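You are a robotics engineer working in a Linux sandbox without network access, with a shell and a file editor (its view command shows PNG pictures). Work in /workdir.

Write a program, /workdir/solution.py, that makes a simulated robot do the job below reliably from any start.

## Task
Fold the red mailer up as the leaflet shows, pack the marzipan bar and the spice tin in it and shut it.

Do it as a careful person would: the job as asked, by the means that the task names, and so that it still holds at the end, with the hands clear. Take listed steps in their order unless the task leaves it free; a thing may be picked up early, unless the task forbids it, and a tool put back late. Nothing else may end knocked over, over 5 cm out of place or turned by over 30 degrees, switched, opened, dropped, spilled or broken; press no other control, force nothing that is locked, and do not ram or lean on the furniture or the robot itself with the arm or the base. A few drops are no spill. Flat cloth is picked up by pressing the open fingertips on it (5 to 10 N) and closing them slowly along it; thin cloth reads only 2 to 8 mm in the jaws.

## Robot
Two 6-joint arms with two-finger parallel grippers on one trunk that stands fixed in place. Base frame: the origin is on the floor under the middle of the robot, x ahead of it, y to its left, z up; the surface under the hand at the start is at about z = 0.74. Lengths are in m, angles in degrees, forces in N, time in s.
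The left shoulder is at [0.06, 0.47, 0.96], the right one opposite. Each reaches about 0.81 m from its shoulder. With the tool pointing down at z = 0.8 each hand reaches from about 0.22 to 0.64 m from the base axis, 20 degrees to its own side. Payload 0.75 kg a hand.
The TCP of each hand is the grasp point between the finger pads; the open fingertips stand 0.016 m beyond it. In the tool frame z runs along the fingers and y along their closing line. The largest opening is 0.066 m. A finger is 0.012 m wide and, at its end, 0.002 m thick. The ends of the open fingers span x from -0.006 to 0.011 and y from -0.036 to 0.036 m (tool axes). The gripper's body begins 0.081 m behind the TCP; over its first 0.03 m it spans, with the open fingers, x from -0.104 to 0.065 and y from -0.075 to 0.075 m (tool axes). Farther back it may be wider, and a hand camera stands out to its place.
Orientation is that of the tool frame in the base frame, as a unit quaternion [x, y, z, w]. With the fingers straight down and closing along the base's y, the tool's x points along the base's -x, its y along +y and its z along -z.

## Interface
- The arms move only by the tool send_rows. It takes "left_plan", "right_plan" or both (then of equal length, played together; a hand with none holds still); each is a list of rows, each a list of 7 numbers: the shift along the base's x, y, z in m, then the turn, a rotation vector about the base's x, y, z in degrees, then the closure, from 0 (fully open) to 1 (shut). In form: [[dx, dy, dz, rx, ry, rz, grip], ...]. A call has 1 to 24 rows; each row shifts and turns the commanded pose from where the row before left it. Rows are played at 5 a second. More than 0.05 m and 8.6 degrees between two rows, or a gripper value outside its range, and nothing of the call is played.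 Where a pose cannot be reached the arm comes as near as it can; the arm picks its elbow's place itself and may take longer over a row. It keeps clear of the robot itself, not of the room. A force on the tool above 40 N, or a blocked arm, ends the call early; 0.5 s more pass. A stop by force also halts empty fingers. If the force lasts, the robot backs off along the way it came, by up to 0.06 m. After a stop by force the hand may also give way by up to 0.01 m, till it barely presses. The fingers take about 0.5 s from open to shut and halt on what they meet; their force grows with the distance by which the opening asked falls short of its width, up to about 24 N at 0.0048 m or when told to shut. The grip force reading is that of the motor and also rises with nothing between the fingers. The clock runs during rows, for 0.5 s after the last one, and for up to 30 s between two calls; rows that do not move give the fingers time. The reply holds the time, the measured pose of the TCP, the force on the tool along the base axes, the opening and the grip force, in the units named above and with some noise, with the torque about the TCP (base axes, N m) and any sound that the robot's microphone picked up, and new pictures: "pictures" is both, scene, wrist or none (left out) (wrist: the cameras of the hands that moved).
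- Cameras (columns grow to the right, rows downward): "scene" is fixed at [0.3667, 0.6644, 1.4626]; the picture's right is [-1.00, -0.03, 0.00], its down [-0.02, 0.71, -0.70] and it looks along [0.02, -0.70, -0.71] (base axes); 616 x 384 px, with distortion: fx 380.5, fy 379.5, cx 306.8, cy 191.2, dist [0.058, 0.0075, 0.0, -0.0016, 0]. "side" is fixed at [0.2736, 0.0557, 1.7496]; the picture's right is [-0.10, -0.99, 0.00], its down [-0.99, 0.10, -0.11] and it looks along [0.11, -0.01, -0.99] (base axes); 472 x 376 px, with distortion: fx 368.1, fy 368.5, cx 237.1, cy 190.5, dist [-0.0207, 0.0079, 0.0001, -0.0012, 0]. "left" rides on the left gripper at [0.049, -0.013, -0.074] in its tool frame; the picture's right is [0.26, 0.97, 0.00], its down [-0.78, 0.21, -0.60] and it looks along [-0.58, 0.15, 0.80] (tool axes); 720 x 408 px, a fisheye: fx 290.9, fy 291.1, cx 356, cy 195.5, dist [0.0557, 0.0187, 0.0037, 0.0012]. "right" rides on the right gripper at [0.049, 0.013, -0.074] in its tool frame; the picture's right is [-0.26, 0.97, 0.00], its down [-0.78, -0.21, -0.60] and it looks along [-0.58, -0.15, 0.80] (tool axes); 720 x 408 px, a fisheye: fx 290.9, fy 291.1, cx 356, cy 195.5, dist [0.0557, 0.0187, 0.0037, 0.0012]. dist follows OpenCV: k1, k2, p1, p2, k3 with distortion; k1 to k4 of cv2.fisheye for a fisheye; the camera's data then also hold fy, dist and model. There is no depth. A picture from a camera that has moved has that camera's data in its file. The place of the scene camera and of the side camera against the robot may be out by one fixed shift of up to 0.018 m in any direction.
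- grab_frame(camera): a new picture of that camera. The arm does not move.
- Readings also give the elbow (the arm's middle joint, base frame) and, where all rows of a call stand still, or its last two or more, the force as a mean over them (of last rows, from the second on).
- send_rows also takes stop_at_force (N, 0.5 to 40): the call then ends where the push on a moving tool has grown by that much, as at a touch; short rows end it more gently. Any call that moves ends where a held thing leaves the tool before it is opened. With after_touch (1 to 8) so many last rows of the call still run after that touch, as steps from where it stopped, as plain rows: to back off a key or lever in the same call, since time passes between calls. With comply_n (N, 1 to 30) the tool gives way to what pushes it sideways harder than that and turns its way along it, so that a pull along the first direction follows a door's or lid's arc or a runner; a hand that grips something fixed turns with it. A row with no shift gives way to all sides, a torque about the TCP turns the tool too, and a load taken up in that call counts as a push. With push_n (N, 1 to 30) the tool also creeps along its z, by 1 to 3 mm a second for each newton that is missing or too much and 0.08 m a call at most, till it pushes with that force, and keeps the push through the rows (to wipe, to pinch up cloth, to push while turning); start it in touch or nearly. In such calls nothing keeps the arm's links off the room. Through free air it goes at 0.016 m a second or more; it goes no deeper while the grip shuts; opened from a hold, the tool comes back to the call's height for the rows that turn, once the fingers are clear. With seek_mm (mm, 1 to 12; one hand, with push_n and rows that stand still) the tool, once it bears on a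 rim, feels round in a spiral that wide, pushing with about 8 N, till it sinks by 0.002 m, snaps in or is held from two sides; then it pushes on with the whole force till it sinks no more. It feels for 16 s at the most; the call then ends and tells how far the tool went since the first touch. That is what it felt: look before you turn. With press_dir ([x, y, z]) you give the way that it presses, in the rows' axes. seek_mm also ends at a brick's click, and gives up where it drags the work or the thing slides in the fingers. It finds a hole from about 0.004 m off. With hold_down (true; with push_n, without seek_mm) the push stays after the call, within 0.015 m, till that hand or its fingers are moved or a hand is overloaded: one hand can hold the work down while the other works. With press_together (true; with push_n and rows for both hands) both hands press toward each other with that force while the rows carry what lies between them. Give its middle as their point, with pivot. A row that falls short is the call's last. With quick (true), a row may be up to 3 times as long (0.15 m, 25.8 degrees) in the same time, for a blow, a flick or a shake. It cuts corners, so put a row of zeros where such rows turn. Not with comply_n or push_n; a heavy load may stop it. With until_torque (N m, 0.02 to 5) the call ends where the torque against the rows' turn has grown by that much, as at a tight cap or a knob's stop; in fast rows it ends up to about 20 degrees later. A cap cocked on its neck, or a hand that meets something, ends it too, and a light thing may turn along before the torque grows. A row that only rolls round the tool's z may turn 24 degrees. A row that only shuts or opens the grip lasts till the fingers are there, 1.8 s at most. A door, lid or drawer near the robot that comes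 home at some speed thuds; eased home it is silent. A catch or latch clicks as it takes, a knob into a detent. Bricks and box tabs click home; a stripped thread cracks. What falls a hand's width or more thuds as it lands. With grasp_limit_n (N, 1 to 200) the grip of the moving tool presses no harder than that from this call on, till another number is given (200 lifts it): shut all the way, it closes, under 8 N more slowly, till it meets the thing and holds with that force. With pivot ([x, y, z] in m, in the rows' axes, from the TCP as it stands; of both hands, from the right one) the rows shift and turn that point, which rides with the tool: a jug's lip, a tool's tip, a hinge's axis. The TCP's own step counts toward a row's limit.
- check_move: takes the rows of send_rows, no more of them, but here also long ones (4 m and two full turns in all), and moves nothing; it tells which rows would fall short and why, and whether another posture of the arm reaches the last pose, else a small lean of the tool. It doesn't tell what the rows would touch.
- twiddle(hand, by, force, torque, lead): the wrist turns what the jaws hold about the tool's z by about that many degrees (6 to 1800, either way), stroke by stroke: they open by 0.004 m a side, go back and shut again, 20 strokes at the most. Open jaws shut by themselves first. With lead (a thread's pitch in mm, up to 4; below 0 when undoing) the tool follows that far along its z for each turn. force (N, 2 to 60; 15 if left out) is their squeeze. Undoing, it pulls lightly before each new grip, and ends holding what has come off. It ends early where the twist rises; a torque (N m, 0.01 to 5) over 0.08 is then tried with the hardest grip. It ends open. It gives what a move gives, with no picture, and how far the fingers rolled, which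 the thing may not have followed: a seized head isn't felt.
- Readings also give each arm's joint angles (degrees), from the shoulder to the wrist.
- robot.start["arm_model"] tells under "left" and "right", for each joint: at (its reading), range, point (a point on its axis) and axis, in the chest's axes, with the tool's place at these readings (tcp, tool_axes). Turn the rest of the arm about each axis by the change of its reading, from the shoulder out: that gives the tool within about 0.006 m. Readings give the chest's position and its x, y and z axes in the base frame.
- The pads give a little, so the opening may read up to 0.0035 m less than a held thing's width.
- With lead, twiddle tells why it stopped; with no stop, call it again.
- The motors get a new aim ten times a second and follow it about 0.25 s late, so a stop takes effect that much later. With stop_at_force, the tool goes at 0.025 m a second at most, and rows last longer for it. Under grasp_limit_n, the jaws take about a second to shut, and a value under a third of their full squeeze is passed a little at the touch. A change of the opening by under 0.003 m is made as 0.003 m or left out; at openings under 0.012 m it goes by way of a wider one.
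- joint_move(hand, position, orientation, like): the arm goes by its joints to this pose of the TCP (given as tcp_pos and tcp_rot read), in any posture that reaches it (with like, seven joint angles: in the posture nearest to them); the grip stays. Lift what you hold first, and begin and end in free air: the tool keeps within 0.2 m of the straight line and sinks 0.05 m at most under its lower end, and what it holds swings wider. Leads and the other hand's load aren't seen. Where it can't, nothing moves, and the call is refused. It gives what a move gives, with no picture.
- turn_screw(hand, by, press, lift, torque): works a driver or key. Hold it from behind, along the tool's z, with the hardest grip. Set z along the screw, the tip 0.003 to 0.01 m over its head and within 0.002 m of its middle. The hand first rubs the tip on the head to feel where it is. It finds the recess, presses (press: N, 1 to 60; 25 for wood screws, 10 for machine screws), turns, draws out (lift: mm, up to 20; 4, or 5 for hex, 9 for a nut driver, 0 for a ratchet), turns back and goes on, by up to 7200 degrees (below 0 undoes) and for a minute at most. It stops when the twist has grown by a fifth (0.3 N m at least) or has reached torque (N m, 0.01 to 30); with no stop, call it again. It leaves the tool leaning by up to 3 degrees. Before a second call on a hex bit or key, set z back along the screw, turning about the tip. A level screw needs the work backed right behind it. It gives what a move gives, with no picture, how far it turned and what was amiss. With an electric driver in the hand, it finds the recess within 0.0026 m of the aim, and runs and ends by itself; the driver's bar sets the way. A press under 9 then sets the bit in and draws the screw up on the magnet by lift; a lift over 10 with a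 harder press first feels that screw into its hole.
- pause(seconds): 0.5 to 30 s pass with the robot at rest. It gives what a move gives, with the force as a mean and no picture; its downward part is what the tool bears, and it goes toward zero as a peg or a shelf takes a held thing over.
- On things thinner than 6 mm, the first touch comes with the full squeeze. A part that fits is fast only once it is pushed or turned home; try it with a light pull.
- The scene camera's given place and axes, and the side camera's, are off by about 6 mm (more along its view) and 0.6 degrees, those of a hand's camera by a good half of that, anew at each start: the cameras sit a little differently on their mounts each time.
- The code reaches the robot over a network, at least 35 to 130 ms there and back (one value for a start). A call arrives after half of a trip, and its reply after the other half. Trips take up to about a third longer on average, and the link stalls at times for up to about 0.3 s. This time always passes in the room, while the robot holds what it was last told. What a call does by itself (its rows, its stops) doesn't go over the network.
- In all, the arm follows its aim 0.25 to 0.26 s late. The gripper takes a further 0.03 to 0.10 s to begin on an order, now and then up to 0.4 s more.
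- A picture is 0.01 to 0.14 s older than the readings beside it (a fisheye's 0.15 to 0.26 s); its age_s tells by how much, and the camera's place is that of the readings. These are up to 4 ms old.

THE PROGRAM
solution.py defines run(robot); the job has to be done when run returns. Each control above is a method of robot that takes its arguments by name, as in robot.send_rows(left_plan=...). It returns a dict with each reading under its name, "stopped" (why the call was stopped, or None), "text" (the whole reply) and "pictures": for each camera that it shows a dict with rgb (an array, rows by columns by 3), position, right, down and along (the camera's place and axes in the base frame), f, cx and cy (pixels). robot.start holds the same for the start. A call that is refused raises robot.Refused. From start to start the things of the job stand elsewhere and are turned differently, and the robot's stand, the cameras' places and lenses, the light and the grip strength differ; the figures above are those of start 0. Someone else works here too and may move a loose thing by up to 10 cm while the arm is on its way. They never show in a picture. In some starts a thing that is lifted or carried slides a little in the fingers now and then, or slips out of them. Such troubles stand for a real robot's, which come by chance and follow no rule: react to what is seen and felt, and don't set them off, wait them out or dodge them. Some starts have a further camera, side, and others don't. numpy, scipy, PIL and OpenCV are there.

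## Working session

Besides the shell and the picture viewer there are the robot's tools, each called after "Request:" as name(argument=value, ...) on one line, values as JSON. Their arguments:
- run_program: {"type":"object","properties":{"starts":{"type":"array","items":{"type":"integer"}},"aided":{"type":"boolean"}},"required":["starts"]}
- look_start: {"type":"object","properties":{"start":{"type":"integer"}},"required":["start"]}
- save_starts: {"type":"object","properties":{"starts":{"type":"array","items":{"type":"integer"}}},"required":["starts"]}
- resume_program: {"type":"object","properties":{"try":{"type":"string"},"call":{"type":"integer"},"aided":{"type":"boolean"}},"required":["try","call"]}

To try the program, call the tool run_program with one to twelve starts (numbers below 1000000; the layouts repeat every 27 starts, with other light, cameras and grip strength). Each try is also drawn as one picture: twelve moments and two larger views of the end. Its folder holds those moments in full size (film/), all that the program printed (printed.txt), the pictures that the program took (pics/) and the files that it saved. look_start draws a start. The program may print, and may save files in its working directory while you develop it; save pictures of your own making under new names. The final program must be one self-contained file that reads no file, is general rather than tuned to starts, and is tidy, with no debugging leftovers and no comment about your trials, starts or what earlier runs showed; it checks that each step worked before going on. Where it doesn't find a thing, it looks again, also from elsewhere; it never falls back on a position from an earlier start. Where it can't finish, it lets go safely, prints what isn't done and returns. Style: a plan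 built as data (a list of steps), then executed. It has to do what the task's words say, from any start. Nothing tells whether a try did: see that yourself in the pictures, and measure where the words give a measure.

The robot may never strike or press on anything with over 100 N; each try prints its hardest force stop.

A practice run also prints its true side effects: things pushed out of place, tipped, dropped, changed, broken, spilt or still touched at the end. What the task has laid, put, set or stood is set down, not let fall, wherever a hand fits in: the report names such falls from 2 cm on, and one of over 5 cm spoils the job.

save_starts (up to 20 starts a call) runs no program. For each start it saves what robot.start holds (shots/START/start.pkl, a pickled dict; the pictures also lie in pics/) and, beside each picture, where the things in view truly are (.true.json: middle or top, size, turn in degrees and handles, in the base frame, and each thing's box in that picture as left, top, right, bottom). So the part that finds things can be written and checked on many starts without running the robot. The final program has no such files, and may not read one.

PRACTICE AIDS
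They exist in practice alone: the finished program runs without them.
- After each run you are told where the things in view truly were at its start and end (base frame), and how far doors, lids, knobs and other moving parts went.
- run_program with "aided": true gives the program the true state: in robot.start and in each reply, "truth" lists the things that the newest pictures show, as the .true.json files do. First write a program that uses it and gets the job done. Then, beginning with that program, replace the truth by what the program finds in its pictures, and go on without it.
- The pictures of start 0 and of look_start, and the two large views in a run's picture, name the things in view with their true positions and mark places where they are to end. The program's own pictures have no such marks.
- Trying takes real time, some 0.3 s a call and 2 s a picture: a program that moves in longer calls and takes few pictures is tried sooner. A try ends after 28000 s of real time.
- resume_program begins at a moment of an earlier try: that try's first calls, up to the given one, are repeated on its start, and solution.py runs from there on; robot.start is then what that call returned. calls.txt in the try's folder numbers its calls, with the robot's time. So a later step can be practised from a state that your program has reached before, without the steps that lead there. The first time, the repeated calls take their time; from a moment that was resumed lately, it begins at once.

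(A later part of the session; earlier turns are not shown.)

```bash
cd /workdir && cat src/c_track.py
```

```text
# ---------------------------------------------------------------- seeing

FINGER_END = np.array([[10.62, 8.85, 4], [9.27, 0.08, 16], [-1.12, 0, 16], [-5.3, 1.11, 4]])
TIP = np.array([4.0, 0, 16])


class View:
    """A hand camera's picture, with the arm's joint readings and a coarse sorting of its colours."""

    def __init__(self, hand, picture, q, opening):
        self.hand, self.picture, self.q, self.opening = hand, picture, q, opening
        rgb = cv2.GaussianBlur(picture['rgb'].astype(np.float32), (0, 0), 0.8)
        r, g, b = rgb.transpose(2, 0, 1)
        total = r + g + b + 30
        self.rgb, self.warmth = rgb, r - (g + b) / 2
        self.red = ((r - np.maximum(g, b)) / total > 0.13).astype(np.float32)
        self.table = (((b - r) / total > 0.04) & (total > 110)).astype(np.float32)

    def inside(self, pixels):
        height, width = self.red.shape
        off_centre = np.linalg.norm(pixels - [self.picture['cx'], self.picture['cy']], axis=-1)
        return (off_centre < 340) & (pixels > 4).all(-1) & (pixels < [width - 5, height - 5]).all(-1)


def find_mount(view, mount):
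    """How the camera sits shifted on its mount, from the outline of the open fingertips; and how well that fits."""
    points, ahead, finger = [], [], []
    for side in (-1, 1):
        corners = (FINGER_END + Y * view.opening / 2) * [1, side, 1]
        for a, b in zip(corners[:-1], corners[1:]):
            for share in np.linspace(0.12, 0.88, 9):
                points.append(a + share * (b - a))
                ahead.append(a + (share + 0.01) * (b - a))
                finger.append(side)
    points, ahead, finger = np.array(points), np.array(ahead), np.array(finger)

    def pixels(move, where=points):
        return to_pixels(view.picture, apply(inverse(mount), where - move))

    start = pixels(0)
    normals = unit((pixels(0, ahead) - start)[:, ::-1] * [1, -1])
    for side in (-1, 1):
        own = finger == side
        normals[own] *= np.sign(((start[own] - start[own].mean(0)) * normals[own]).sum())
    light = np.log(view.rgb.max(2) + 10)
    steps = np.arange(-12, 12.1, 0.8)
    moves = np.stack(np.meshgrid(steps, steps, steps[::2]), -1).reshape(-1, 3) @ mount[:3, :3].T
    tried = start[::2] + np.einsum('jpi,tj->tpi', np.array([pixels(e) - start for e in np.eye(3)])[:, ::2], moves)
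    contrast = sample(light, tried + 2.5 * normals[::2]) - sample(light, tried - 2.5 * normals[::2])
    move = moves[np.clip(contrast, -0.1, 0.35).mean(1).argmax()]
    for reach in (4, 2.5):
        along = np.linspace(-reach, reach, 17)
        start = pixels(move)
        rise = np.diff(np.exp(sample(light, start[:, None] + along[:, None] * normals[:, None])), axis=1)
        weight = np.clip(rise, 0, None)**3 + 1e-9
        seen = start + normals * (weight @ (along[1:] + along[:-1]) / 2 / weight.sum(1))[:, None]
        fit = least_squares(lambda m: ((pixels(m) - seen) * normals).sum(1), move, loss='cauchy', f_scale=0.5)
        move = fit.x
    return move, (abs(fit.fun) < 0.7).mean()


def twists(axes, points):
    """Per degree, the twists of turns about these axes through these points."""
    return np.c_[axes, np.cross(points, axes)] * RAD


def slides(directions):
    return np.c_[0 * directions, directions]


class Estimate:
    """What is known of the arms' true geometry, the mailer's place and its creases, with the uncertainty of it."""

    # Per arm: joint offsets, the base's shift and tilt, link lengths, the camera's turn and shift, its lens, edge bias.
    ARM = np.r_[[1.4] * 6, [3.0] * 3, [0.7] * 3, [2.0] * 2, [0.35] * 3, [0.4] * 3, 0.7, 0.5]
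    BOX = 2 * len(ARM)
    FOLD = BOX + 6

    def __init__(self, mounts):
        self.mounts = mounts
        self.mean = np.zeros(self.FOLD + len(CREASES))
        self.mean[self.BOX + 2] = TABLE
        self.cov = np.diag(np.r_[self.ARM, self.ARM, 15, 15, 0.05, 0.02, 0.02, 5, [0.1] * len(CREASES)]**2)

    def arm(self, hand):
        start = HANDS.index(hand) * len(self.ARM)
        return slice(start, start + len(self.ARM))

    def stand(self, hand):
        own = self.mean[self.arm(hand)]
        return shift(own[6:9]) @ spin(own[9:12], SHOULDER[hand])

    def tool(self, hand, q):
        """Where the tool truly is at these joint readings."""
        own = self.mean[self.arm(hand)]
        return self.stand(hand) @ forward(hand, q + own[:6], own[12:14])[0]

    def joints(self, hand, pose):
        """The joint readings at which the tool truly is at this pose."""
        own = self.mean[self.arm(hand)]
        return backward(hand, inverse(self.stand(hand)) @ pose, own[12:14]) - own[:6]

    def camera(self, view):
        own = self.mean[self.arm(view.hand)]
        return self.tool(view.hand, view.q) @ shift(own[17:20]) @ spin(own[14:17], TIP) @ self.mounts[view.hand]

    @property
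    def box(self):
        place = self.mean[self.BOX:self.FOLD]
        return shift(place[:3]) @ spin([*place[3:5], 0]) @ spin(Z * place[5])

    @property
    def angles(self):
        return dict(zip(CREASES, self.mean[self.FOLD:]))

    def forget(self, index, spread, value=None):
        self.cov[index, :] = self.cov[:, index] = 0
        self.cov[index, index] = spread**2
        if value is not None:
            self.mean[index] = value

    def expect(self, crease, angle, spread):
        self.forget(self.FOLD + CREASES.index(crease), spread, angle)

    def loosen(self, distance, turn):
        """The mailer may have slid by about this much."""
        for index, spread in ((0, distance), (1, distance), (5, turn)):
            self.cov[self.BOX + index, self.BOX + index] += spread**2

    def camera_twists(self, view):
        own, stand = self.mean[self.arm(view.hand)], self.stand(view.hand)
        pose, axes, points = forward(view.hand, view.q + own[:6], own[12:14])
        pose, axes, points = stand @ pose, axes @ stand[:3, :3].T, apply(stand, points)
        return np.vstack([twists(axes, points), slides(np.eye(3)), twists(np.eye(3), points[0]),
                          slides(unit(np.diff(points[1:4], axis=0))),
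                          twists(pose[:3, :3].T, apply(pose, TIP)), slides(pose[:3, :3].T)])

    def outline(self, view, eye):
        """The points of the mailer's edges that stand against the background, with their normals in the picture."""
        poses = {name: self.box @ pose for name, pose in fold_up(self.angles).items()}
        points, along, outward, owner = [], [], [], []
        for name, panel in PANELS.items():
            for height, face in ((0, -Z), (CARD, Z)):
                points.append(apply(poses[name], panel.rim + Z * height))
                along.append(np.cross(panel.outward, Z) @ poses[name][:3, :3].T)
                outward.append((panel.outward + face) @ poses[name][:3, :3].T)
                owner += [name] * len(panel.rim)
        points, along, outward, owner = np.vstack(points), np.vstack(along), np.vstack(outward), np.array(owner)
        pixels = self.pixels(view, eye, points)
        normals = unit((self.pixels(view, eye, points + along) - pixels)[:, ::-1] * [1, -1])
        normals *= np.sign(((self.pixels(view, eye, points + outward) - pixels) * normals).sum(1))[:, None]
        keep = np.flatnonzero(view.inside(pixels))
        centre, scale = self.lens(view)
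        for beyond in (0.3, 3, 6):
            rays = to_rays(view.picture, (pixels + beyond * normals - centre)[keep] / scale + centre) @ eye[:3, :3].T
            free = np.ones(len(keep), bool)
            for name, panel in PANELS.items():
                back = inverse(poses[name])
                free &= np.isinf(panel.entry(apply(back, eye[:3, 3]), rays @ back[:3, :3].T))
            keep = keep[free]
        return points[keep], pixels[keep], normals[keep], owner[keep], poses

    def lens(self, view):
        return np.array([view.picture['cx'], view.picture['cy']]), 1 + self.mean[self.arm(view.hand)][20] / 100

    def pixels(self, view, eye, points):
        centre, scale = self.lens(view)
        return (to_pixels(view.picture, apply(inverse(eye), points)) - centre) * scale + centre

    def compare(self, view, eye, reach):
        """How far the seen outline lies from the expected one, and how that changes with the estimate and the eye."""
        points, pixels, normals, owner, poses = self.outline(view, eye)
        steps = np.arange(-reach - 4, reach + 4.1)
        line = pixels[:, None] + steps[:, None] * normals[:, None]
        red, table = sample(view.red, line) > 0.5, (sample(view.table, line) > 0.5) & view.inside(line)
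        border = red[:, 1:-7] & red[:, 3:-5] & ~red[:, 4:-4] & table[:, 7:-1] & table[:, 8:]
        best = np.where(border, abs(steps[4:-4] - 0.5), np.inf).argmin(1)
        found = border.any(1)
        near = steps[4:-4][best, None] - 0.5 + np.linspace(-3, 3, 13)
        drop = -np.diff(sample(view.warmth, pixels[:, None] + near[..., None] * normals[:, None]), axis=1)
        weight = np.clip(drop, 0, None)**2 + 1e-6
        gap = (weight * (near[:, 1:] + near[:, :-1]) / 2).sum(1) / weight.sum(1)
        points, pixels, normals, owner, gap = (a[found] for a in (points, pixels, normals, owner, gap))
        slope = np.stack([((self.pixels(view, eye, points + e * 0.1) - pixels) * normals).sum(1) * 10
                          for e in np.eye(3)], 1)
        wrench = np.c_[np.cross(points, slope), slope]
        rates = np.zeros((len(points), len(self.mean)))
        rates[:, self.arm(view.hand)] = np.c_[-wrench @ self.camera_twists(view).T,
                                              ((pixels - self.lens(view)[0]) * normals).sum(1) / 100, gap * 0 + 1]
        rates[:, self.BOX:self.FOLD] = wrench @ np.vstack([slides(np.eye(3)), twists(np.eye(3), self.box[:3, 3])]).T
        for name in set(owner):
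            crease = name
            while crease != 'floor':
                panel, pose = PANELS[crease], poses[crease]
                twist = twists(pose[None, :3, :3] @ panel.axis, apply(pose, panel.crease))[0]
                rates[owner == name, self.FOLD + CREASES.index(crease)] = wrench[owner == name] @ twist
                crease = panel.parent
        wobble = -wrench @ np.vstack([slides(np.eye(3)), twists(np.eye(3), eye[:3, 3])]).T
        return gap - self.mean[self.arm(view.hand)][21], rates, wobble, pixels, normals, owner

    def update(self, views, reaches=(30, 20, 12, 8, 5, 4, 3), wobble=(0.3, 0.12)):
        """Fits the estimate to these pictures; returns the outline points that each bears out."""
        size = len(self.mean)
        prior = np.r_[self.mean, np.zeros(6 * len(views))]
        state = prior.copy()
        certainty = np.diag(np.r_[np.zeros(size), np.tile(np.repeat(wobble, 3), len(views))**-2.0])
        certainty[:size, :size] = np.linalg.inv(self.cov)
        for reach in reaches:
            normal, pull, borne = certainty.copy(), certainty @ (prior - state), []
            for i, view in enumerate(views):
                own, eye = np.r_[size + 6 * i:size + 6 * i + 6], self.camera(view)
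                eye = shift(state[own[:3]]) @ spin(state[own[3:]], eye[:3, 3]) @ eye
                gap, rates, wobbles, pixels, normals, owner = self.compare(view, eye, reach)
                rates, columns = np.c_[rates, wobbles], np.r_[:size, own]
                weight = 1 / (1 + (gap / (reach / 3))**2)**2 / (1.5 + reach / 3)**2
                normal[np.ix_(columns, columns)] += rates.T @ (rates * weight[:, None])
                pull[columns] += rates.T @ (gap * weight)
                borne.append((pixels, normals, gap, owner))
            state += np.linalg.solve(normal, pull)
            self.mean = state[:size].copy()
        self.cov = np.linalg.inv(normal)[:size, :size]
        self.wobbles = state[size:].reshape(-1, 6)
        return borne
```

```bash
cd /workdir && cat src/d_rig.py src/e_work.py
```

```text
# ---------------------------------------------------------------- moving

FULL_OPENING = 66.0
STIFFNESS = np.array([1.3, 4.3, 3.8, 1.1, 1.0, 0.15])  # N m a degree
SHOULDER_END = 80.8
DECK = np.array([203.0, 0, 832])  # the upper front edge of what the arms stand on
EASEL = 630.0
MIRROR = np.diag([1.0, -1, 1, 1])


class Trouble(Exception):
    """A step cannot go on as planned."""


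class Aim:
    """A true pose of the tool, with the opening of its fingers and the force that it is to press with."""

    def __init__(self, pose, opening, force=(0, 0, 0)):
        self.pose, self.opening, self.force = pose, opening, np.array(force, float)


def other(hand):
    return HANDS[1 - HANDS.index(hand)]


def heading(azimuth, dip):
    return np.array([cos(dip) * cos(azimuth), cos(dip) * sin(azimuth), -sin(dip)])


def tool_at(point, along, camera_side=-X, part=TIP):
    """The tool's pose with this part of it at a point, its fingers along one direction and its camera toward another."""
    along = unit(along)
    across = unit(np.cross(along, camera_side))
    pose = np.eye(4)
    pose[:3, :3] = np.c_[np.cross(across, along), across, along]
    pose[:3, 3] = point - pose[:3, :3] @ part
    return pose


def friction_band(hand, q):
    """For waist, shoulder and elbow: by how much each sags under the arm's weight, and trails a moving command."""
    pose, axes, points = forward(hand, q)
    reach = np.linalg.norm((np.vstack([points[2:4], apply(pose, -110 * Z)]) - points[0])[:, :2], axis=1) / 100
    shoulder, elbow = reach @ [0.86, 0.36, 0.88], reach @ [-1.24, 0.36, 0.88]
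    return np.array([0, 0.01 * shoulder, 0.21 * elbow]), np.array([0.13, 0.22 + 0.08 * shoulder, 0.44])


def tip_rates(hand, q):
    """How the fingertips move for a degree of each joint."""
    pose, axes, points = forward(hand, q)
    return np.cross(axes, apply(pose, TIP) - points).T * RAD


def hand_balls(pose, opening):
    """The centres and radii of balls that cover a hand."""
    balls = [(0, y, -100, 38) for y in (-52, 0, 52)] + [(48, 0, -87, 34), (-75, 0, -112, 43), (0, 0, -175, 52)]
    balls += [(x, side * (opening / 2 + y), z, radius) for side in (1, -1)
              for x, y, z, radius in ((3, 2, 10, 8), (1, 6, -10, 14), (0, 11, -32, 22), (-2, 15, -60, 30))]
    balls = np.array(balls)
    return apply(pose, balls[:, :3]), balls[:, 3]


def room_around(balls, others, panels):
    """A hand's distance from the table and what lies on it, the robot's deck, the easel, the other hand, the mailer."""
    (centres, radii), (x, _, z) = balls, balls[0].T
    return np.array([(gap - radii).min() for gap in (
        z - TABLE - 20, np.maximum(x - DECK[0], z - DECK[2]), EASEL + 0.3 * (z - TABLE) - x,
        (np.linalg.norm(centres[:, None] - others[0], axis=2) - others[1]).min(1),
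        np.min([(centres @ normals.T - limits).max(1) for normals, limits in panels], 0))])


class Rig:
    """Moves the arms along true poses, making up for the joints' friction and give."""

    def __init__(self, robot):
        self.robot, self.estimate, self.holder, self.clicks = robot, None, None, 0
        self.bias = {hand: np.zeros(3) for hand in HANDS}
        self.sent, self.trend, self.goal, self.force, self.load = {}, {}, {}, {}, {}
        self.take(robot.start)
        self.opening = dict(self.width)
        self.start_anew(HANDS)

    def take(self, reply):
        self.reply = reply
        self.clicks += reply.get('heard', '').count('click')
        self.q = {hand: backward(hand, read_pose(reply, hand)) for hand in HANDS}
        self.width = {hand: reply[hand + '_gripper_width'] * 1000 for hand in HANDS}

    def start_anew(self, hands):
        """Takes the present place of these hands as the commanded one."""
        for hand in hands:
            self.sent[hand], self.goal[hand] = read_pose(self.reply, hand), self.q[hand]
            self.trend[hand], self.force[hand], self.load[hand] = np.zeros((3, 3))

    def tool(self, hand):
        return self.estimate.tool(hand, self.q[hand])

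    def aimed(self, hand):
        return Aim(self.estimate.tool(hand, self.goal[hand]), self.opening[hand], self.force[hand])

    def miss(self, hand):
        """How far the fingertips are from their aim."""
        return apply(self.tool(hand), TIP) - apply(self.aimed(hand).pose, TIP)

    def joint_miss(self, hand):
        return np.linalg.solve(tip_rates(hand, self.goal[hand])[:, :3], self.miss(hand))

    def rows(self, hand, stations):
        """Rows that lead the joints through these stations, each with readings, opening and force."""
        rows, place = [], self.goal[hand][:3] + self.joint_miss(hand) * (not self.force[hand].any())
        for q, opening, force in stations:
            moving = abs(q[:3] - place) > 0.04
            self.trend[hand][moving] = np.sign(q[:3] - place)[moving]
            place[moving] = q[:3][moving]
            sag, trail = friction_band(hand, q)
            command = q + (force + self.load[hand]) @ tip_rates(hand, q) / RAD / 1000 / STIFFNESS
            command[:3] += self.trend[hand] * trail - sag + self.bias[hand]
            command[1] = min(command[1], SHOULDER_END)
            pose = forward(hand, command)[0]
            rows.append([*(pose[:3, 3] - self.sent[hand][:3, 3]) / 1000,
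                         *rotation_vector(pose @ inverse(self.sent[hand])), 1 - opening / FULL_OPENING])
            self.sent[hand], self.goal[hand], self.opening[hand], self.force[hand] = pose, q, opening, force
        return np.array(rows)

    def send(self, stations, **options):
        """Plays the stations; a holder stays where it presses and bears the other hand's sideways push."""
        holder = self.holder
        if holder and holder not in stations:
            stations[holder] = [(self.goal[holder], self.opening[holder],
                                 self.force[holder] * Z - (force + self.load[other(holder)]) * [1, 1, 0])
                                for _, _, force in stations[other(holder)]]
        count = max(map(len, stations.values()))
        rows = {hand: self.rows(hand, own + own[-1:] * (count - len(own))) for hand, own in stations.items()}
        parts = np.ceil(np.max([np.linalg.norm(own[:, span], axis=1) / most + 1e-9 for own in rows.values()
                                for span, most in ((slice(3), 0.048), (slice(3, 6), 8.3))], 0)).astype(int)
        for own in rows.values():
            own[:, :6] /= parts[:, None]
            own[:, 6] = np.clip(own[:, 6], 0, 1)
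        rows = {hand: np.repeat(own, parts, 0).tolist() for hand, own in rows.items()}
        for first in range(0, parts.sum(), 24):
            plans = {hand + '_plan': own[first:first + 24] for hand, own in rows.items()}
            self.take(self.robot.send_rows(**plans, **options))
            if self.reply['stopped']:
                self.start_anew(HANDS)
                self.holder = None
                raise Trouble(f"a move was stopped ({self.reply['stopped']})")

    def stations(self, paths, pace):
        """The stations that lead each hand's fingertips straight from aim to aim, by so many mm a row."""
        count = max(map(len, paths.values()))
        paths = {hand: [self.aimed(hand), *own, *own[-1:] * (count - len(own))] for hand, own in paths.items()}
        stations = {hand: [] for hand in paths}
        for leg in range(count):
            ends = {hand: [aim.pose @ shift(TIP) for aim in own[leg:leg + 2]] for hand, own in paths.items()}
            steps = max(max(np.linalg.norm((b - a)[:3, 3]) / pace, np.linalg.norm(rotation_vector(b @ inverse(a)))
                            / min(pace, 6)) for a, b in ends.values())
            for share in np.linspace(0, 1, int(steps) + 2)[1:]:
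                for hand, own in paths.items():
                    a, b = own[leg:leg + 2]
                    stations[hand].append((self.estimate.joints(hand, blend(*ends[hand], share) @ shift(-TIP)),
                                           a.opening + (b.opening - a.opening) * share,
                                           a.force + (b.force - a.force) * share))
        return stations

    def follow(self, paths, pace=6.0, **options):
        """Moves softly: a hand gives way to what it meets."""
        for hand in paths:
            self.force[hand], self.load[hand] = self.force[hand] + self.load[hand], np.zeros(3)
        self.send(self.stations(paths, pace), **options)

    def drive(self, paths, limit, pace=5.0, rows=3):
        """Moves firmly: every few rows each hand takes up, with up to so many N, the load that holds it back."""
        stations = self.stations(paths, pace)
        for first in range(0, max(map(len, stations.values())), rows):
            self.send({hand: own[first:first + rows] for hand, own in stations.items()})
            for hand in paths:
                rates, pressing = tip_rates(hand, self.goal[hand]), unit(self.force[hand])
                across = np.eye(3) - np.outer(pressing, pressing)
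                give = rates / STIFFNESS @ rates.T / RAD / 1000
                load = self.load[hand] - 0.8 * across @ np.linalg.solve(give, across @ self.miss(hand))
                self.load[hand] = load * min(1, limit / (np.linalg.norm(load) + 1e-9))

    def routes(self, aims):
        """For each hand the joint angles along its way to its aim, bowed up and outward as far as is needed."""
        shares = np.linspace(0, 1, 13)
        ways = {hand: np.linspace(self.q[hand], self.estimate.joints(hand, aims[hand].pose) if hand in aims
                                  else self.q[hand], len(shares)) for hand in HANDS}
        panels = []
        for name, pose in fold_up(self.estimate.angles).items():
            pose = self.estimate.box @ pose
            normals = PANELS[name].normals @ pose[:3, :3].T
            panels.append((normals, PANELS[name].limits + normals @ pose[:3, 3]))

        def balls(hand, way):
            opening = aims[hand].opening if hand in aims else self.opening[hand]
            return [hand_balls(self.estimate.tool(hand, q), opening) for q in way]

        for hand in aims:
            others, tried = balls(other(hand), ways[other(hand)]), []
            for up, out in ((0, 0), (1, 0), (0, 1), (1, 1), (2, 0), (0, 2), (2, 1), (1, 2), (2, 2), (3, 1), (3, 3)):
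                bow = np.array([out * (7 if hand == 'left' else -7), -7 * up, 2 * up, 0, 0, 0])
                way = ways[hand] + sin(shares * 180)[:, None].clip(0)**0.7 * bow
                room = np.array([room_around(*pair, panels) for pair in zip(balls(hand, way), others)])
                wanted = np.minimum(room[0] + 40 * shares[:, None], room[-1] + 40 * shares[::-1, None]).clip(None, 18)
                tried.append(((wanted - room).max(), len(tried), way))
                if tried[-1][0] < 3:
                    break
            ways[hand] = min(tried)[2]
        return {hand: ways[hand] for hand in aims}

    def swing(self, aims):
        """Takes each hand to its aim by its joints, through free air."""
        ways = self.routes(aims)
        legs = np.max([(abs(np.diff(way, axis=0)) / [3.5, 3.5, 4.5, 9, 7, 10]).max(1) for way in ways.values()], 0)
        clock = np.r_[0, np.cumsum(legs + 1e-6)]
        shares = np.linspace(0, 1, int(clock[-1]) + 3)[1:]
        times = (shares + (1 - cos(shares * 180)) / 2) / 2 * clock[-1]
        self.load.update({hand: np.zeros(3) for hand in aims})
        self.send({hand: [(np.array([np.interp(time, clock, joint) for joint in way.T]), aims[hand].opening, 0 * Z)
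                          for time in times] for hand, way in ways.items()})
        self.learn(aims, 0.3)

    def learn(self, hands, gain):
        """Corrects the later commands by what these free hands have missed their aims by."""
        for hand in hands:
            self.bias[hand] = np.clip(self.bias[hand] - gain * self.joint_miss(hand), -0.8, 0.8)

    def settle(self, hands, within=1.0):
        """Corrects free hands till their fingertips are where they were aimed."""
        for _ in range(3):
            off = [hand for hand in hands if np.linalg.norm(self.miss(hand)) > within]
            if not off:
                return
            self.learn(off, 0.7)
            self.send({hand: [(self.goal[hand], self.opening[hand], np.zeros(3))] * 2 for hand in off})

    def grip(self, hand, opening, **options):
        """Moves the fingers alone, and waits for them."""
        self.opening[hand] = opening
        self.take(self.robot.send_rows(**{hand + '_plan': [[0] * 6 + [1 - opening / FULL_OPENING]] * 2}, **options))
        return self.width[hand]

    def look(self, hand):
        picture = self.robot.grab_frame(camera=hand)['pictures'][hand]
        return View(hand, picture, self.q[hand], self.width[hand])


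# ---------------------------------------------------------------- working on the mailer
# Poses and forces are written for the left hand, in the mailer's axes; the right hand takes their mirror image.

LOWER = np.array([4.0, FULL_OPENING / 2, 16])


def stance(point, azimuth, dip, roll=-90, below=0):
    """The tool's pose by its fingers' heading; at roll 0 its camera is underneath, at -90 to its right.

    The point lies so far from the fingertips' middle toward the lower finger."""
    along = heading(azimuth, dip)
    camera_side = apply(spin(along * roll), heading(azimuth, dip + 90))
    return tool_at(point, along, camera_side, TIP - Y * below * np.sign(roll))


def aim_in(frame, hand, pose, opening=0, force=(0, 0, 0)):
    if hand == 'right':
        pose, force = MIRROR @ pose @ MIRROR, MIRROR[:3, :3] @ force
    return Aim(frame @ pose, opening, frame[:3, :3] @ force)


def moved(aim, by, force=(0, 0, 0)):
    return Aim(shift(by) @ aim.pose, aim.opening, force)


def resting(x, y, azimuth, dip, roll=-45, height=CARD):
    """The pose of the shut fingers standing on a level face."""
    pose = stance([x, y, height], azimuth, dip, roll)
    return shift(Z * (height - apply(pose, FINGER_END[1:3])[:, 2].min())) @ pose
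```

```bash
cd /workdir && cat dev/steps.py
```

```text
HOLD = 17
KEYS = ['B','lid','Lw','Lbe','F']
def lower(opening): return np.array([4, opening/2, 16.])
def upper(opening): return np.array([4, -opening/2, 16.])
def on(panel, x, y, z=0, **angles): return apply(fold_up({k.replace('_',' '): v for k, v in angles.items()})[panel], [x,y,z])
def press_down(rig, holds, force):
    rig.follow({h: [moved(a, 10*Z), moved(a, 4*Z), a]+[moved(a, 0*Z, -force*s*Z) for s in (0.3,0.55,0.8,1)] for h, a in holds.items()}, pace=8)
def above(aim, by=70): return moved(aim, 12*Z-by*aim.pose[:3,2])
def hold(rig, hand, aim, force=HOLD):
    press_down(rig, {hand: aim}, force); rig.holder = hand
def let_go(rig, hands, rise=40):
    rig.holder = None
    rig.follow({h: [moved(rig.aimed(h), 0*Z), moved(rig.aimed(h), rise*Z)] for h in hands}, pace=10)
def watch_pose(rig):
    rig.swing({h: aim_in(rig.estimate.box, h, stance([-30,135,150], -85, 27, 180), 66) for h in HANDS})
def drag(rig, goal, frame, spot):
    E = rig.estimate; B = E.box
    down = {h: aim_in(frame, h, spot) for h in HANDS}
    rig.swing({h: moved(a, 40*Z) for h, a in down.items()})
    press_down(rig, down, 8)
    tips = {h: apply(inverse(B)@down[h].pose, TIP) for h in HANDS}
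    rig.drive({h: [moved(down[h], apply(blend(B, goal, s), tips[h])-apply(B, tips[h]), -8*Z) for s in (0.25,0.5,0.75,1,1,1,1)] for h in HANDS}, 7, pace=7, rows=4)
    for h in HANDS: rep(rig, h, 'drag', ['B'])
    E.mean[E.BOX:E.BOX+2] = goal[:2,3]; E.mean[E.BOX+5] = rotation_vector(goal)[2]; E.loosen(5, 2)
    let_go(rig, HANDS)
def lift_edge(rig, hand, hinge, width, keys, under, opening, dip=76, push=6.5, lift=3, most=45, roll=-90, aside=0):
    """hinge: frame whose y points from the crease to the edge; under: azimuth, dip and roll of the finger that goes under"""
    frame = rig.estimate.box@sided(hand, hinge)
    at = lambda y, z, f=(0,0,0), x=0: aim_in(frame, hand, stance([x,y,z], -90, dip, roll, 15), 30, f)
    low = lambda y, z, f=(0,0,0): aim_in(frame, hand, stance([aside,y,z], *under, opening/2), opening, f)
    tip = lambda roll=roll, below=15: apply(sided(hand, inverse(frame)@rig.tool(hand)), TIP-Y*below*np.sign(roll))
    for attempt in range(3):
        rig.swing({hand: at(width+8, 45)})
        rig.follow({hand: [at(width+4, 6)]}, pace=10); rig.settle([hand])
        rig.follow({hand: [at(width+3, 0.5), at(width+3, 0.5, (0,0,-1.5))]}, pace=3)
        z0 = tip()[2]; log('down', tip())
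        rig.follow({hand: [at(width-1, z0, (0,-push,0))]*3}, pace=1.5)
        x, r = tip()[:2]; log('seat', tip(), tr(rig.reply, keys))
        arc = lambda a, r, f, up=0: at(r*cos(a), z0+r*sin(a), apply(spin(X*a), [0,-f,up]), x)
        out = []
        for a in np.array([0.06,0.18,0.35,0.55,0.77,1])*most:
            rig.drive({hand: [arc(a, r, push, lift*min(1, a/7))]}, lift, pace=4, rows=5)
            t = tip()-z0*Z; reached = np.arctan2(t[2],t[1])/RAD
            out.append('(%.1f %.1f a%.1f %s)' % (t[0]-x, np.hypot(t[1],t[2])-r, reached, tr(rig.reply, keys[:1]).split('=')[-1]))
            if np.hypot(t[1],t[2]) < r-6: break
        log('arc', *out)
        rig.follow({hand: [arc(a*.7,r,3), arc(a*.6,r+10,0), at(r+18, z0+40)]}, pace=6)
        rig.swing({hand: low(r+18, z0+35)})
        rig.follow({hand: [low(r+10, z0+10), low(r+5, z0+4)]}, pace=8); rig.settle([hand])
        log('off', tip(under[2], opening/2), tr(rig.reply, keys))
        rig.drive({hand: [low(r-6, z0+3.5)]}, 4, pace=3)
        rig.follow({hand: [low(r-6, z0, (0,0,-2))]}, pace=2)
        t = tip(under[2], opening/2); log('under', t, tr(rig.reply, keys))
        if t[1] < r-3 and t[2] < z0+1.6 or rig.reply is None: return z0
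        rig.follow({hand: [low(r+5, z0+6), low(r+18, z0+35)]}, pace=6)
    raise Trouble('edge')
def get_under(rig, hand, low, width, depth, spot, force, keys, by=11, height=3.5):
    """low(y, z): aim of the finger that goes under an edge at y = width"""
    E = rig.estimate; B = E.box; helper = other(hand); A = {k: E.angles[k] for k in ('back','lid')}; give = max(0, A['back']-73) if E.angles['right outer'] < 60 else 0; by += give
    def at(turn, off):
        a = aim_in(B, helper, stance(apply(spin(Y*turn,[57,0,0]), on('lid',195,25,CARD+off, **A)), -30,52,-20)); return a
    rig.swing({helper: at(0,45), hand: low(width+20,35)})
    rig.follow({helper: [at(0,8), at(0,0), at(by/2,0), at(by,0)], hand: [low(width+12,10), low(width+8,height+1)]}, pace=7)
    rig.settle([hand]); rep(rig, hand, 'tipped', keys)
    rig.follow({hand: [low(width-depth,height)]}, pace=4); rep(rig, hand, 'in', keys)
    rig.follow({helper: [at(by/2,0), at(0,0), at(0,45)]}, pace=8)
    rig.swing({helper: above(spot, 90)}); rep(rig, hand, 'rested', keys)
    hold(rig, helper, spot, force); rep(rig, hand, 'held', keys); E.expect('back', A['back']-give, 3); E.loosen(4, 1.5); watch(rig, 'under')
def behind(b, r, y, phi, gam):
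    u=np.array([cos(b),0,sin(b)]); n=np.array([sin(b),0,-cos(b)]); s=cos(gam)*(cos(phi)*Y+sin(phi)*n)+sin(gam)*u
    return tool_at(np.array([56.5,y,1.4])+r*u+1.4*n,-s,-u,LOWER)
def back1(rig):
    E = rig.estimate; B = E.box; L = lambda *a: aim_in(B, 'left', *a); R = lambda *a: aim_in(B, 'right', *a)
    spot = R(resting(175,45, -60, 55, -65))
    rig.swing({'right': above(spot)}); hold(rig, 'right', spot, 14)
    z0 = 1+lift_edge(rig, 'left', shift([186,87,0]), 52.2, ['Lw'], (-90,35,-90), 66)
    spot = R(resting(-32,44, -71, 46, -105))
    let_go(rig, ['right'], 25); rig.follow({'right': [moved(spot, 25*Z)]}, pace=15); hold(rig, 'right', spot)
    K = [(3,125,112,-35,0),(8,110,84,-32,0),(20,88,80,-25,5),(45,80,80,-10,12),(70,78,80,3,18),(90,72,80,14,20),(107,68,80,30,22)]
    P = [folded(L(behind(*k), 66), back=k[0], left_wing=max(12,-k[3])) for k in K]
    rig.drive({'left': [folded(L(stance([186,128,z0+2.5], -90, 35, below=33), 66), left_wing=15)]}, 4, pace=3); rep(rig,'left','under',KEYS,LOWER)
    rig.drive({'left': P}, 10, pace=7); rep(rig,'left','top',KEYS,LOWER)
    rig.drive({'left': [P[-2], P[-3]]}, 10, pace=10)
    rig.follow({'left': [folded(L(behind(44,80,80,-8,12), 66), back=52), L(behind(44,80,160,-8,12), 66), L(behind(60,120,200,-10,30), 66)]}, pace=10); rep(rig,'left','rest',KEYS,LOWER)
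    let_go(rig, ['right'])
    E.expect('back', 50, 6); E.expect('lid', 1, 3); E.expect('left wing', 12, 5); E.expect('left back ear', 0, 3); E.loosen(2,1)
def crease(rig, h, aim, way, keys, force=10, wait=12):
    for f in (force*0.6, force):
        rig.follow({h: [moved(aim, 0*Z, f*way)]*2}); rep(rig,h,'crease',keys)
    rig.take(rig.robot.pause(seconds=wait)); rep(rig,h,'held',keys)
def back2(rig, top=143):
    E = rig.estimate; B = E.box; L = lambda *a: aim_in(B, 'left', *a); R = lambda *a: aim_in(B, 'right', *a)
    spot = R(resting(-38,-10, -5, 43, 75))
    rig.swing({'right': moved(spot, 40*Z), 'left': L(behind(50,100,200,-5,20), 66)})
    hold(rig, 'right', spot)
    rig.follow({'left': [L(behind(44,74,160,-6,14), 66), L(behind(44,70,80,-6,14), 66)]}, pace=10)
    K = [(54,68,80,-6,14),(70,64,80,3,18),(90,62,80,18,22),(105,61,80,32,22),(124,58,78,48,22),(135,56,76,60,20),(top,55,76,66,15)]
    P = [folded(L(behind(*k), 66), back=k[0]) for k in K]
    rig.drive({'left': P[:5]}, 16, pace=7); rep(rig,'left','124',KEYS,LOWER)
    rig.drive({'left': P[3::-1]}, 16, pace=12); rep(rig,'left','off',KEYS,LOWER)
    spot = R(resting(-106,-20, -20, 43, 75))
    let_go(rig, ['right'], 12); rig.follow({'right': [moved(spot, 12*Z)]}, pace=15); hold(rig, 'right', spot, 14)
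    rig.drive({'left': P[1:]}, 8, pace=8); rep(rig,'left','top',KEYS,LOWER)
    crease(rig, 'left', P[-1], B[:3,:3]@[-0.4,0,-0.9], KEYS)
    rig.follow({'left': P[4:1:-1]}, pace=12)
    rig.follow({'left': [folded(L(behind(64,64,80,0,18), 66), back=78), L(behind(64,90,170,0,18), 66)]}, pace=10); rep(rig,'left','rest',KEYS,LOWER)
    let_go(rig, ['right']); E.expect('back', 86, 6); E.expect('lid', 0, 3); E.loosen(2,1)
def front(rig, h='right', y=-18, top=144, az=-5, roll=90, SP=(28,77,-85,42.5,120)):
    E = rig.estimate; B = E.box; L = lambda *a: aim_in(B, h, *a); R = lambda *a: aim_in(B, other(h), *a)
    keys = ['F','B','Lfe','Rfe']; part = lower(44) if (h == 'left') == (roll < 0) else upper(44)
    spot = R(resting(*SP))
    get_under(rig, h, lambda r, z: L(stance([-56.5-r,y,z], az, 54, roll, 33), 66), 60, 17, spot, 16, keys); B = E.box
    at = lambda p, dip, w=44: L(stance(p, az, dip, roll, below=w/2), w)
    K = [(20,47,52),(45,48,52),(70,51,52),(95,52,52),(120,52,54),(140,52,56),(top,52,58)]
    P = [folded(at(on('front', -56.5-r, y, front=b), dip), front=b) for b, r, dip in K]
    rig.drive({h: P}, 8, pace=7); rep(rig,h,'top',keys,part)
    crease(rig, h, P[-1], B[:3,:3]@[0.45,0,-0.9], keys, 11)
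    rig.follow({h: P[5:2:-1]}, pace=12)
    rig.follow({h: [folded(at(on('front', -108.5, y, front=64), 52), front=78), moved(at(on('front', -108.5, y, front=64), 52), [-20,0,50])]}, pace=10); rep(rig,h,'rest',keys,part)
    let_go(rig, [other(h)], 10); rig.follow({other(h): [above(spot)]}, pace=15); need(rig,'F',70); E.expect('front', 86, 6); E.loosen(2,1)
def square(rig):
    E = rig.estimate
    drag(rig, shift([335,0,TABLE]), shift(E.box[:3,3]), resting(40,85, -70, 55, -65)); watch_pose(rig); watch(rig, 'A'); keep(rig, 'A')
def first(rig):
    E = rig.estimate
    back1(rig); watch_pose(rig); watch(rig, 'half'); keep(rig, 'half')
    drag(rig, shift([472,0,TABLE])@spin(Z*15), E.box, resting(-28,130, -90, 55, -110)); watch_pose(rig); watch(rig, 'B'); keep(rig, 'B')
def walls(rig):
    back2(rig); watch_pose(rig); watch(rig, 'back'); keep(rig, 'back')
    front(rig); watch_pose(rig); watch(rig, 'walls'); keep(rig, 'walls')

CENTRE = (14,30,-48,71,-143)
def ear(rig, h, which, top=156):
    E = rig.estimate; B = E.box; L = lambda *a: aim_in(B, h, *a); name = 'left %s ear' % which; own = '%s %s ear' % (h, which)
    keys = ['F','B',h[0].upper()+'fe',h[0].upper()+'be']; s = 1 if which == 'back' else -1; wall = E.angles[which]
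    def at(psi, turn, dip, lean=0, d=38, r=22, off=1.5):
        p = on(name, s*(56.5+r), 95+d, -off, **{which: wall+lean, name: psi})
        return folded(L(stance(p, -90+s*turn, dip, 90)), **{own: psi, which: wall+lean})
    psi = min(0, E.angles[own]); start = at(psi,psi-6 if s > 0 else psi,42,0,36,22,32 if s > 0 else 24)
    rig.swing({h: above(start, 60)}); rig.follow({h: [start]}, pace=12)
    K = [(25,-4 if s > 0 else 0,42,4),(55,0,42,4),(90,4,42,0),(120,8,42,-3),(140,11,42,-6),(top,15,42,-9)]
    rig.drive({h: [at(*k) for k in K+K[-1:]]}, 8, pace=7); rep(rig,h,'top',keys)
    rig.take(rig.robot.pause(seconds=6))
    out = at(76,0,44,0,38,24); out.folds[own] = 92
    rig.follow({h: [at(*K[3]), out, moved(out, B[:3,:3]@[0,(30 if h == 'left' else -30),40])]}, pace=10); rep(rig,h,'rest',keys)
    need(rig, keys[2+(s>0)], 65); E.expect(own, 92, 8)
def ears(rig, order=('back','front')):
    E = rig.estimate
    for h in HANDS[::-1]:
        spot = aim_in(E.box, other(h), resting(*CENTRE))
        rig.swing({other(h): above(spot, 90), h: aim_in(E.box, h, stance([0,190,90], -90, 45, 90))}); hold(rig, other(h), spot, 13); watch(rig, 'ear'+h)
        for which in order: ear(rig, h, which)
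        shot(rig)
        let_go(rig, [other(h)], 10); rig.follow({other(h): [above(spot, 90)]}, pace=15); E.loosen(2,1)
        watch_pose(rig); watch(rig, 'ears'+h); keep(rig, 'ears'+h)
def to_c(rig):
    drag(rig, shift([412,0,TABLE]), rig.estimate.box, resting(0,132, -90, 55, 120)); watch_pose(rig); watch(rig, 'C'); keep(rig, 'C')

def chain(phi, theta):
    top = np.interp(theta, (0,20,45,135,150,180), (0,11,33,122,115,90))
    return {'left outer': phi, 'left top': top, 'left inner': theta-top}
def knee(rig, h, x=-25, roll=-90, az=-90, SP=(-9,-110,-78,60,187), top=120):
    E = rig.estimate; B = E.box; L = lambda *a: aim_in(B, h, *a); H = h[0].upper()
    keys = ['F','B',H+'o',H+'t',H+'i',H+'fe',H+'be']
    fold = lambda a, phi, theta: folded(a, **{k.replace('left', h): v for k, v in chain(phi, theta).items()})
    spot = aim_in(B, other(h), resting(*SP))
    shut = lambda p, dip=43: L(stance(p, az, dip, roll), 0)
    near = aim_in(B, other(h), resting(SP[0], -85, *SP[2:]))
    get_under(rig, h, lambda r, z: shut([x,r,z]), 228, 8, near, 14, keys, by=17); B = E.box; spot = aim_in(B, other(h), resting(*SP))
    at = lambda theta, s, x, dip, phi=0: fold(shut(on('left inner', x, 168+s, -1.5, **chain(phi, theta)), dip), phi, theta)
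    for k in ((10,50,x,43,3),(25,48,x,43,12),(45,46,-15,43,24),(55,45,-10,43,48)):
        rig.drive({h: [at(*k)]}, 8, pace=7); rep(rig,h,'set %d' % k[4],keys)
    rig.follow({h: [at(30,46,-12,43,28), at(18,46,-15,43,15)]}, pace=10); rep(rig,h,'back',keys)
    let_go(rig, [other(h)], 12); rig.follow({other(h): [moved(spot, 14*Z)]}, pace=8); hold(rig, other(h), spot, 15); rep(rig,h,'held',keys)
    K = [(45,46,-15,43,12),(62,45,-10,43,16),(80,45,-5,43,19),(100,45,0,45,19),(top,45,0,48,17)]
    for k in K+K[-1:]:
        rig.drive({h: [at(*k)]}, 8, pace=6); rep(rig,h,'knee %d' % k[0],keys)
    rig.take(rig.robot.pause(seconds=4))
    rig.follow({h: [at(*K[3]), at(*K[2]), fold(at(45,45,0,45,8),10,62), moved(at(40,45,0,45,8), 25*Z)]}, pace=10); rep(rig,h,'rest',keys)
    let_go(rig, [other(h)], 5); rig.follow({other(h): [above(spot, 100)]}, pace=15)
    for k, v in chain(15,65).items(): E.expect(k.replace('left', h), v, 6)
    E.loosen(2,1)
def side(rig, h, tilt=(0,23), x=-8, roll=-90, az=-90, SP=(9,30,-42,65,-135)):
    E = rig.estimate; B = E.box; L = lambda *a: aim_in(B, h, *a); H = h[0].upper()
    keys = ['F','B',H+'o',H+'t',H+'i',H+'fe',H+'be']
    fold = lambda a, phi, theta: folded(a, **{k.replace('left', h): v for k, v in chain(phi, theta).items()})
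    spot = aim_in(B, other(h), resting(*SP))
    def straddle(phi, theta, r, s, off=0):
        a, b = on('left outer', x, 98.3+r, -off, **chain(phi, theta)), on('left inner', x, 168+s, -0.5, **chain(phi, theta))
        a[2] = max(a[2], 3); across = unit(a-b); mid = (a+b)/2
        dip = np.degrees(np.arctan2(across[1], -across[2])); pose = stance(mid, -90, dip, roll)
        return fold(L(spin(-across*np.interp(dip, (42,72), tilt), mid)@pose, min(66, np.linalg.norm(a-b))), phi, theta)
    start = fold(moved(straddle(26,110,60,43,16), B[:3,:3]@[0,(72 if h == 'left' else -72),0]), 12, 62)
    rig.swing({other(h): above(spot, 90), h: L(stance([0,230,130], -90, 45, -90))}); hold(rig, other(h), spot, 14)
    if h == 'right': erect(rig, h); keep(rig, 'erect')
    rig.swing({h: L(stance([-30,230,130], -80, 50, -80))}); rig.swing({h: above(start, 70)})
    rig.follow({h: [start]}, pace=10); rig.settle([h])
    for k in ((26,110,60,43,16),(38,106,54,42,2),(60,88,55,43),(80,72,55,44),(89,68,55,44),(90,95,50,45),(90,120,35,45),(90,145,24,45),(90,165,19,45)):
        rig.drive({h: [straddle(*k)]}, 8, pace=6); rep(rig,h,str(k[:2]),keys)
    shot(rig); keep(rig, 'roll'+h)
    last = straddle(90,180,18,45); last.opening = 0; lock(rig, h, last, spot)
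def lock(rig, h, last, spot, lean=8, limit=200):
    E = rig.estimate; B = E.box; H = h[0].upper(); keys = ['F','B',H+'o',H+'t',H+'i']; s = 1 if h == 'left' else -1
    st = lambda t: rig.reply and rep(rig,h,t+' w%.1f f%.1f' % (rig.width[h], rig.reply[h+'_gripper_force']),keys)
    def at(lean, w, dy=0, down=0): return Aim(shift(B[:3,1]*s*dy-3*Z)@spin(B[:3,0]*s*lean, apply(last.pose, TIP))@last.pose, w, -down*Z)
    rig.clicks = 0; let_go(rig, [other(h)], 10); rig.follow({other(h): [moved(above(spot, 90), B[:3,1]*-s*30)]}, pace=15)
    for attempt in range(3):
        rig.follow({h: [at(lean, 22, -5)]*2}, pace=3); st('lean')
        rig.follow({h: [at(lean, 0)]*3}, grasp_limit_n=limit); st('pinch')
        rig.follow({h: [at(0, 0)]*2}, pace=3); st('upright')
        if rig.width[h] > 12: limit = 200; continue
        rig.follow({h: [at(0, 7)]*2}, grasp_limit_n=200); st('light')
        for f in (6,11,16):
            rig.follow({h: [at(0, 7, 0, f)]*3}); st('push %d' % f)
            if rig.clicks: break
        rig.follow({h: [at(0, 7)]*2}); st('eased')
        if rig.clicks or not rig.reply: break
    rig.grip(h, 30); st('open')
    rig.follow({h: [above(at(0, 30), 110)]}, pace=12); st('away')
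    E.loosen(3,1.5)
    for k, v in (('outer',90),('top',82),('inner',98)): E.expect(h+' '+k, v, 2)

def park(rig, h, name):
    t = [t for t in things(rig.reply) if t['name'] == name][0]; s = 1 if h == 'left' else -1
    yaw = (t['yaw']+90) % 180-90
    at = lambda p, yaw, z, w: Aim(tool_at([*p[:2], TABLE+z], -Z, -heading(yaw, 0)), w)
    p = np.array(t['centre'])*1000; goal = [300, s*375]
    rig.swing({h: at(p, yaw, 60, 66)}); rig.follow({h: [at(p, yaw, 25, 66)]}, pace=12); rig.settle([h])
    rig.follow({h: [at(p, yaw, 5, 66)]}); rig.grip(h, 0, grasp_limit_n=5 if s > 0 else 12); log('grasp', rig.width[h], rig.reply[h+'_gripper_force'])
    rig.follow({h: [at(p, yaw, 17, 0), at(goal, -s*90, 17, 0), at(goal, -s*90, 5, 0)]}, pace=10); log('down', rig.miss(h), rig.width[h])
    rig.grip(h, 66, grasp_limit_n=200); rig.follow({h: [at(goal, -s*90, 70, 66)]}, pace=12)
    rig.look(h); log([t for t in things(rig.reply) if t['name'] == name])
def erect(rig, h):
    E = rig.estimate; B = E.box; L = lambda *a: aim_in(B, h, *a); keys = ['F','B','lid']
    wing = E.angles[h+' wing']
    at = lambda b: folded(L(stance(on('left wing', 190, 112, -1.5, back=b, left_wing=wing), -105, 25, -90)), back=max(b, 73))
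    rig.swing({h: above(at(60), 50)}); rig.follow({h: [at(60), at(75), at(85), at(91)]}, pace=8); rep(rig,h,'back',keys)
    rig.follow({h: [at(80), above(at(75), 70)]}, pace=8)
    at = lambda b: folded(L(stance(on('front', -108, 55, -1.5, front=b), -50, 70, -46)), front=max(b, 73))
    rig.swing({h: L(stance([-40,170,130], -60, 55, -70))})
    rig.swing({h: above(at(52), 50)}); rig.follow({h: [at(52), at(75), at(85), at(93)]}, pace=6); rep(rig,h,'front',keys)
    rig.follow({h: [at(75), above(at(70), 60)]}, pace=8); rep(rig,h,'erect',keys)
    E.expect('front', 86, 3); E.expect('back', 86, 3)

def seat(rig, hands):
    E = rig.estimate; B = E.box
    spots = {h: aim_in(B, h, stance([-5,83,69], -90, 24, -90)) for h in hands}
    rig.swing({h: moved(a, 45*Z) for h, a in spots.items()})
    keys = ['F','B','Lo','Lt','Li','Ro','Rt','Ri']
    press_down(rig, spots, 5); rep(rig, hands[0], 'seat 5', keys)
    for f in (10, 15):
        rig.follow({h: [moved(a, 0*Z, -f*Z)]*3 for h, a in spots.items()}); rep(rig, hands[0], 'seat %d' % f, keys)
    rig.take(rig.robot.pause(seconds=5)); rep(rig, hands[0], 'held', keys)
    let_go(rig, hands, 50); rep(rig, hands[0], 'rest', keys)
def truth_of(rig, name, cams=('scene','side')):
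    for c in cams:
        for t in things(rig.robot.grab_frame(camera=c)):
            if t['name'] == name: return np.array(t['centre'])*1000, t['yaw']
def pack(rig, h, name):
    E = rig.estimate; tin = name == 'spice tin'; s = 1 if h == 'left' else -1
    p, yaw = truth_of(rig, name) if rig.reply else ([300,s*375], 90)
    side_ = heading(yaw, 0); side_ *= np.sign(side_[1])*s
    lean = 12 if tin else 0
    def at(z, w): return Aim(spin(np.cross(side_, Z)*-lean, [*p[:2], TABLE+z])@tool_at([*p[:2], TABLE+z], -Z, side_), w)
    rig.swing({h: at(90, 66), other(h): aim_in(E.box, other(h), stance([-60,260,150], -90, 60, -90), 66)}); rig.follow({h: [at(25, 66)]}, pace=12); rig.settle([h])
    if rig.reply: save_view(rig, rig.look(h), 'item')
    rig.follow({h: [at(5, 66)]}); w = rig.grip(h, 0, grasp_limit_n=12 if tin else 5); log('grasp', w)
    B = E.box; rig.thick = 53 if tin else 45
    def put(z, w=0):
        if tin: pose = spin(Y*-lean, [0,0,z])@tool_at([0,0,z], -Z, X)
        else: pose = spin(Y*-14, [8,0,z])@tool_at([8,0,z], -Z, Y)
        return Aim(B@pose, w)
    low = CARD+5 if tin else CARD+18+5+5.5
    rig.follow({h: [at(120, 0)]}, pace=15); rig.follow({h: [moved(put(120), B[:3,:3]@[-25,s*130,0]), moved(put(110), B[:3,:3]@[-8,0,0]), put(low+15)]}, pace=15); rig.settle([h])
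    if rig.reply: save_view(rig, rig.look(h), 'held')
    rig.follow({h: [put(low), moved(put(low), 0*Z, -2*Z)]}, pace=4); rep(rig, h, 'down w%.1f' % rig.width[h])
    rig.grip(h, 66 if tin else 56, grasp_limit_n=200)
    rig.follow({h: [above(put(low, 66 if tin else 56), 100)]}, pace=12)
    if rig.reply: log(truth_of(rig, name, (h,'side')), tr(rig.reply, ['F','B','lid']))

RIM = 66.3
def wing(rig, h, top=156, SP=(-30,-98,-80,43,66), roll=90, dip=14):
    E = rig.estimate; B = E.box; L = lambda *a: aim_in(B, h, *a); own = h+' wing'; keys = ['B','lid',h[0].upper()+'w']; back = E.angles['back']
    spot = aim_in(B, other(h), resting(*SP, height=RIM-0.5))
    def at(psi, lid, az, d=40, off=1.5, r=64):
        p = on('left wing', 119.7+r, 87+d, -off, back=back, lid=lid, left_wing=psi)
        return folded(L(stance(p, az, dip, roll)), **{own: psi, 'lid': lid})
    start = at(0, -3, -108, 40, 22)
    rig.swing({other(h): moved(spot, [0,0,60]), h: moved(above(start, 70), 30*Z)}); hold(rig, other(h), spot, 13); rep(rig, other(h), 'hold', keys)
    rig.follow({h: [above(start, 50), start]}, pace=12)
    K = [(5,2,-108),(25,10,-104),(55,10,-98),(90,3,-90),(120,-4,-80),(140,-7,-74),(top,-7,-70)]
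    for k in K+K[-1:]:
        rig.drive({h: [at(*k)]}, 7, pace=7); rep(rig,h,'wing %d' % k[0],keys)
    rig.take(rig.robot.pause(seconds=6))
    out = at(72,0,-90); out.folds[own] = 92
    rig.follow({h: [at(*K[4]), at(*K[3]), out, above(out, 60)]}, pace=10); rep(rig,h,'rest',keys)
    let_go(rig, [other(h)], 50); E.expect(own, 92, 6); E.expect('lid', 0, 4); E.loosen(2,1)
def tuck(rig, h, lean=21, y=57, most=92, SP=(-25,95,-90,40,-90), flip=-1):
    E = rig.estimate; B = E.box; L = lambda *a: aim_in(B, h, *a); keys = ['B','lid','tuck','Lw','Rw']; back = E.angles['back']; lid0 = E.angles['lid']
    spot = aim_in(B, other(h), resting(*SP, height=RIM))
    def at(theta, w, out=0, lid=0):
        T = fold_up(dict(back=back, lid=lid, tuck=theta))['tuck']
        pose = tool_at([229+27, y, CARD/2], [-cos(lean), -sin(lean), 0], flip*X)
        return folded(L(T@pose@shift(-out*Z), w), tuck=theta, lid=lid)
    t0 = E.angles['tuck']
    rig.swing({other(h): moved(spot, [0,0,50]), h: at(t0, 60, 55, lid0)}); hold(rig, other(h), spot, 12); rep(rig, other(h), 'hold', keys)
    rig.follow({h: [at(t0, 60, 0, lid0)]}, pace=10); rig.settle([h]); rig.grip(h, 0); rep(rig,h,'pinch w%.1f' % rig.width[h],keys)
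    for theta in (15,30,45,60,75,most):
        rig.follow({h: [at(theta, 0)]}, pace=5); rep(rig,h,'tuck %d' % theta,keys)
    rig.take(rig.robot.pause(seconds=3))
    rig.follow({h: [at(70, 0), at(48, 0)]}, pace=6); rig.grip(h, 50)
    rig.follow({h: [at(48, 50, 70)]}, pace=10); rep(rig,h,'rest',keys); E.expect('tuck', 46, 6); E.expect('lid', 0, 4)
def shut(rig, h, y=45, flip=1, leans=(62,56)):
    E = rig.estimate; B = E.box; L = lambda *a: aim_in(B, h, *a); keys = ['B','lid','tuck','Lw','Rw']; back = E.angles['back']
    def at(lid, theta, r=83, s=37, off=0, turn=0, w=None):
        A = dict(back=back, lid=lid, tuck=theta); a, b = on('lid', 119.7+r, y, 0, **A), on('tuck', 229+s, y, 0, **A)
        across = apply(spin(Y*turn), unit(a-b)); into = np.cross(across, -Y); into *= np.sign(-into[2]); lean = np.interp(lid, (0,55), leans)
        along = into*cos(lean)-Y*sin(lean); width = w or np.linalg.norm(a-b)
        pose = tool_at(a-across*width/2-into*(off+5*sin(lean)), along, flip*(-Y*cos(lean)-into*sin(lean)))
        return folded(L(pose, min(66, width)), lid=lid, tuck=theta)
    l0, t0 = E.angles['lid'], E.angles['tuck']
    rig.swing({h: above(at(l0, t0, off=8, w=66), 75)}); rig.follow({h: [at(l0, t0, off=6, w=66)]}, pace=10); rig.settle([h]); rep(rig,h,'near',keys)
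    for k in ((l0+8,t0+2),(25,55),(38,70),(47,90),(52,108),(56,114),(62,114),(67,110)):
        rig.drive({h: [at(*k)]}, 8, pace=5); rep(rig,h,str(k),keys)
    shot(rig)
    for k in ((71,105,83,37,0,14,66),(80,98,83,37,0,26,66),(90,90,83,37,0,36,66)):
        rig.drive({h: [at(*k)]}, 10, pace=4); rep(rig,h,str(k[:2]),keys)
    last = at(*k); rig.follow({h: [moved(last, 0*Z, -8*Z)]*2}); rig.take(rig.robot.pause(seconds=8)); rep(rig,h,'pressed',keys)
    rig.follow({h: [last, moved(last, 60*Z)]}, pace=8); rep(rig,h,'rest',keys)
    let_go(rig, [other(h)], 60); E.expect('lid', 90, 3); E.expect('tuck', 90, 3); E.loosen(2,1)
def finish(rig, **kw):
    tuck(rig, 'right', **kw); shut(rig, 'right')
```

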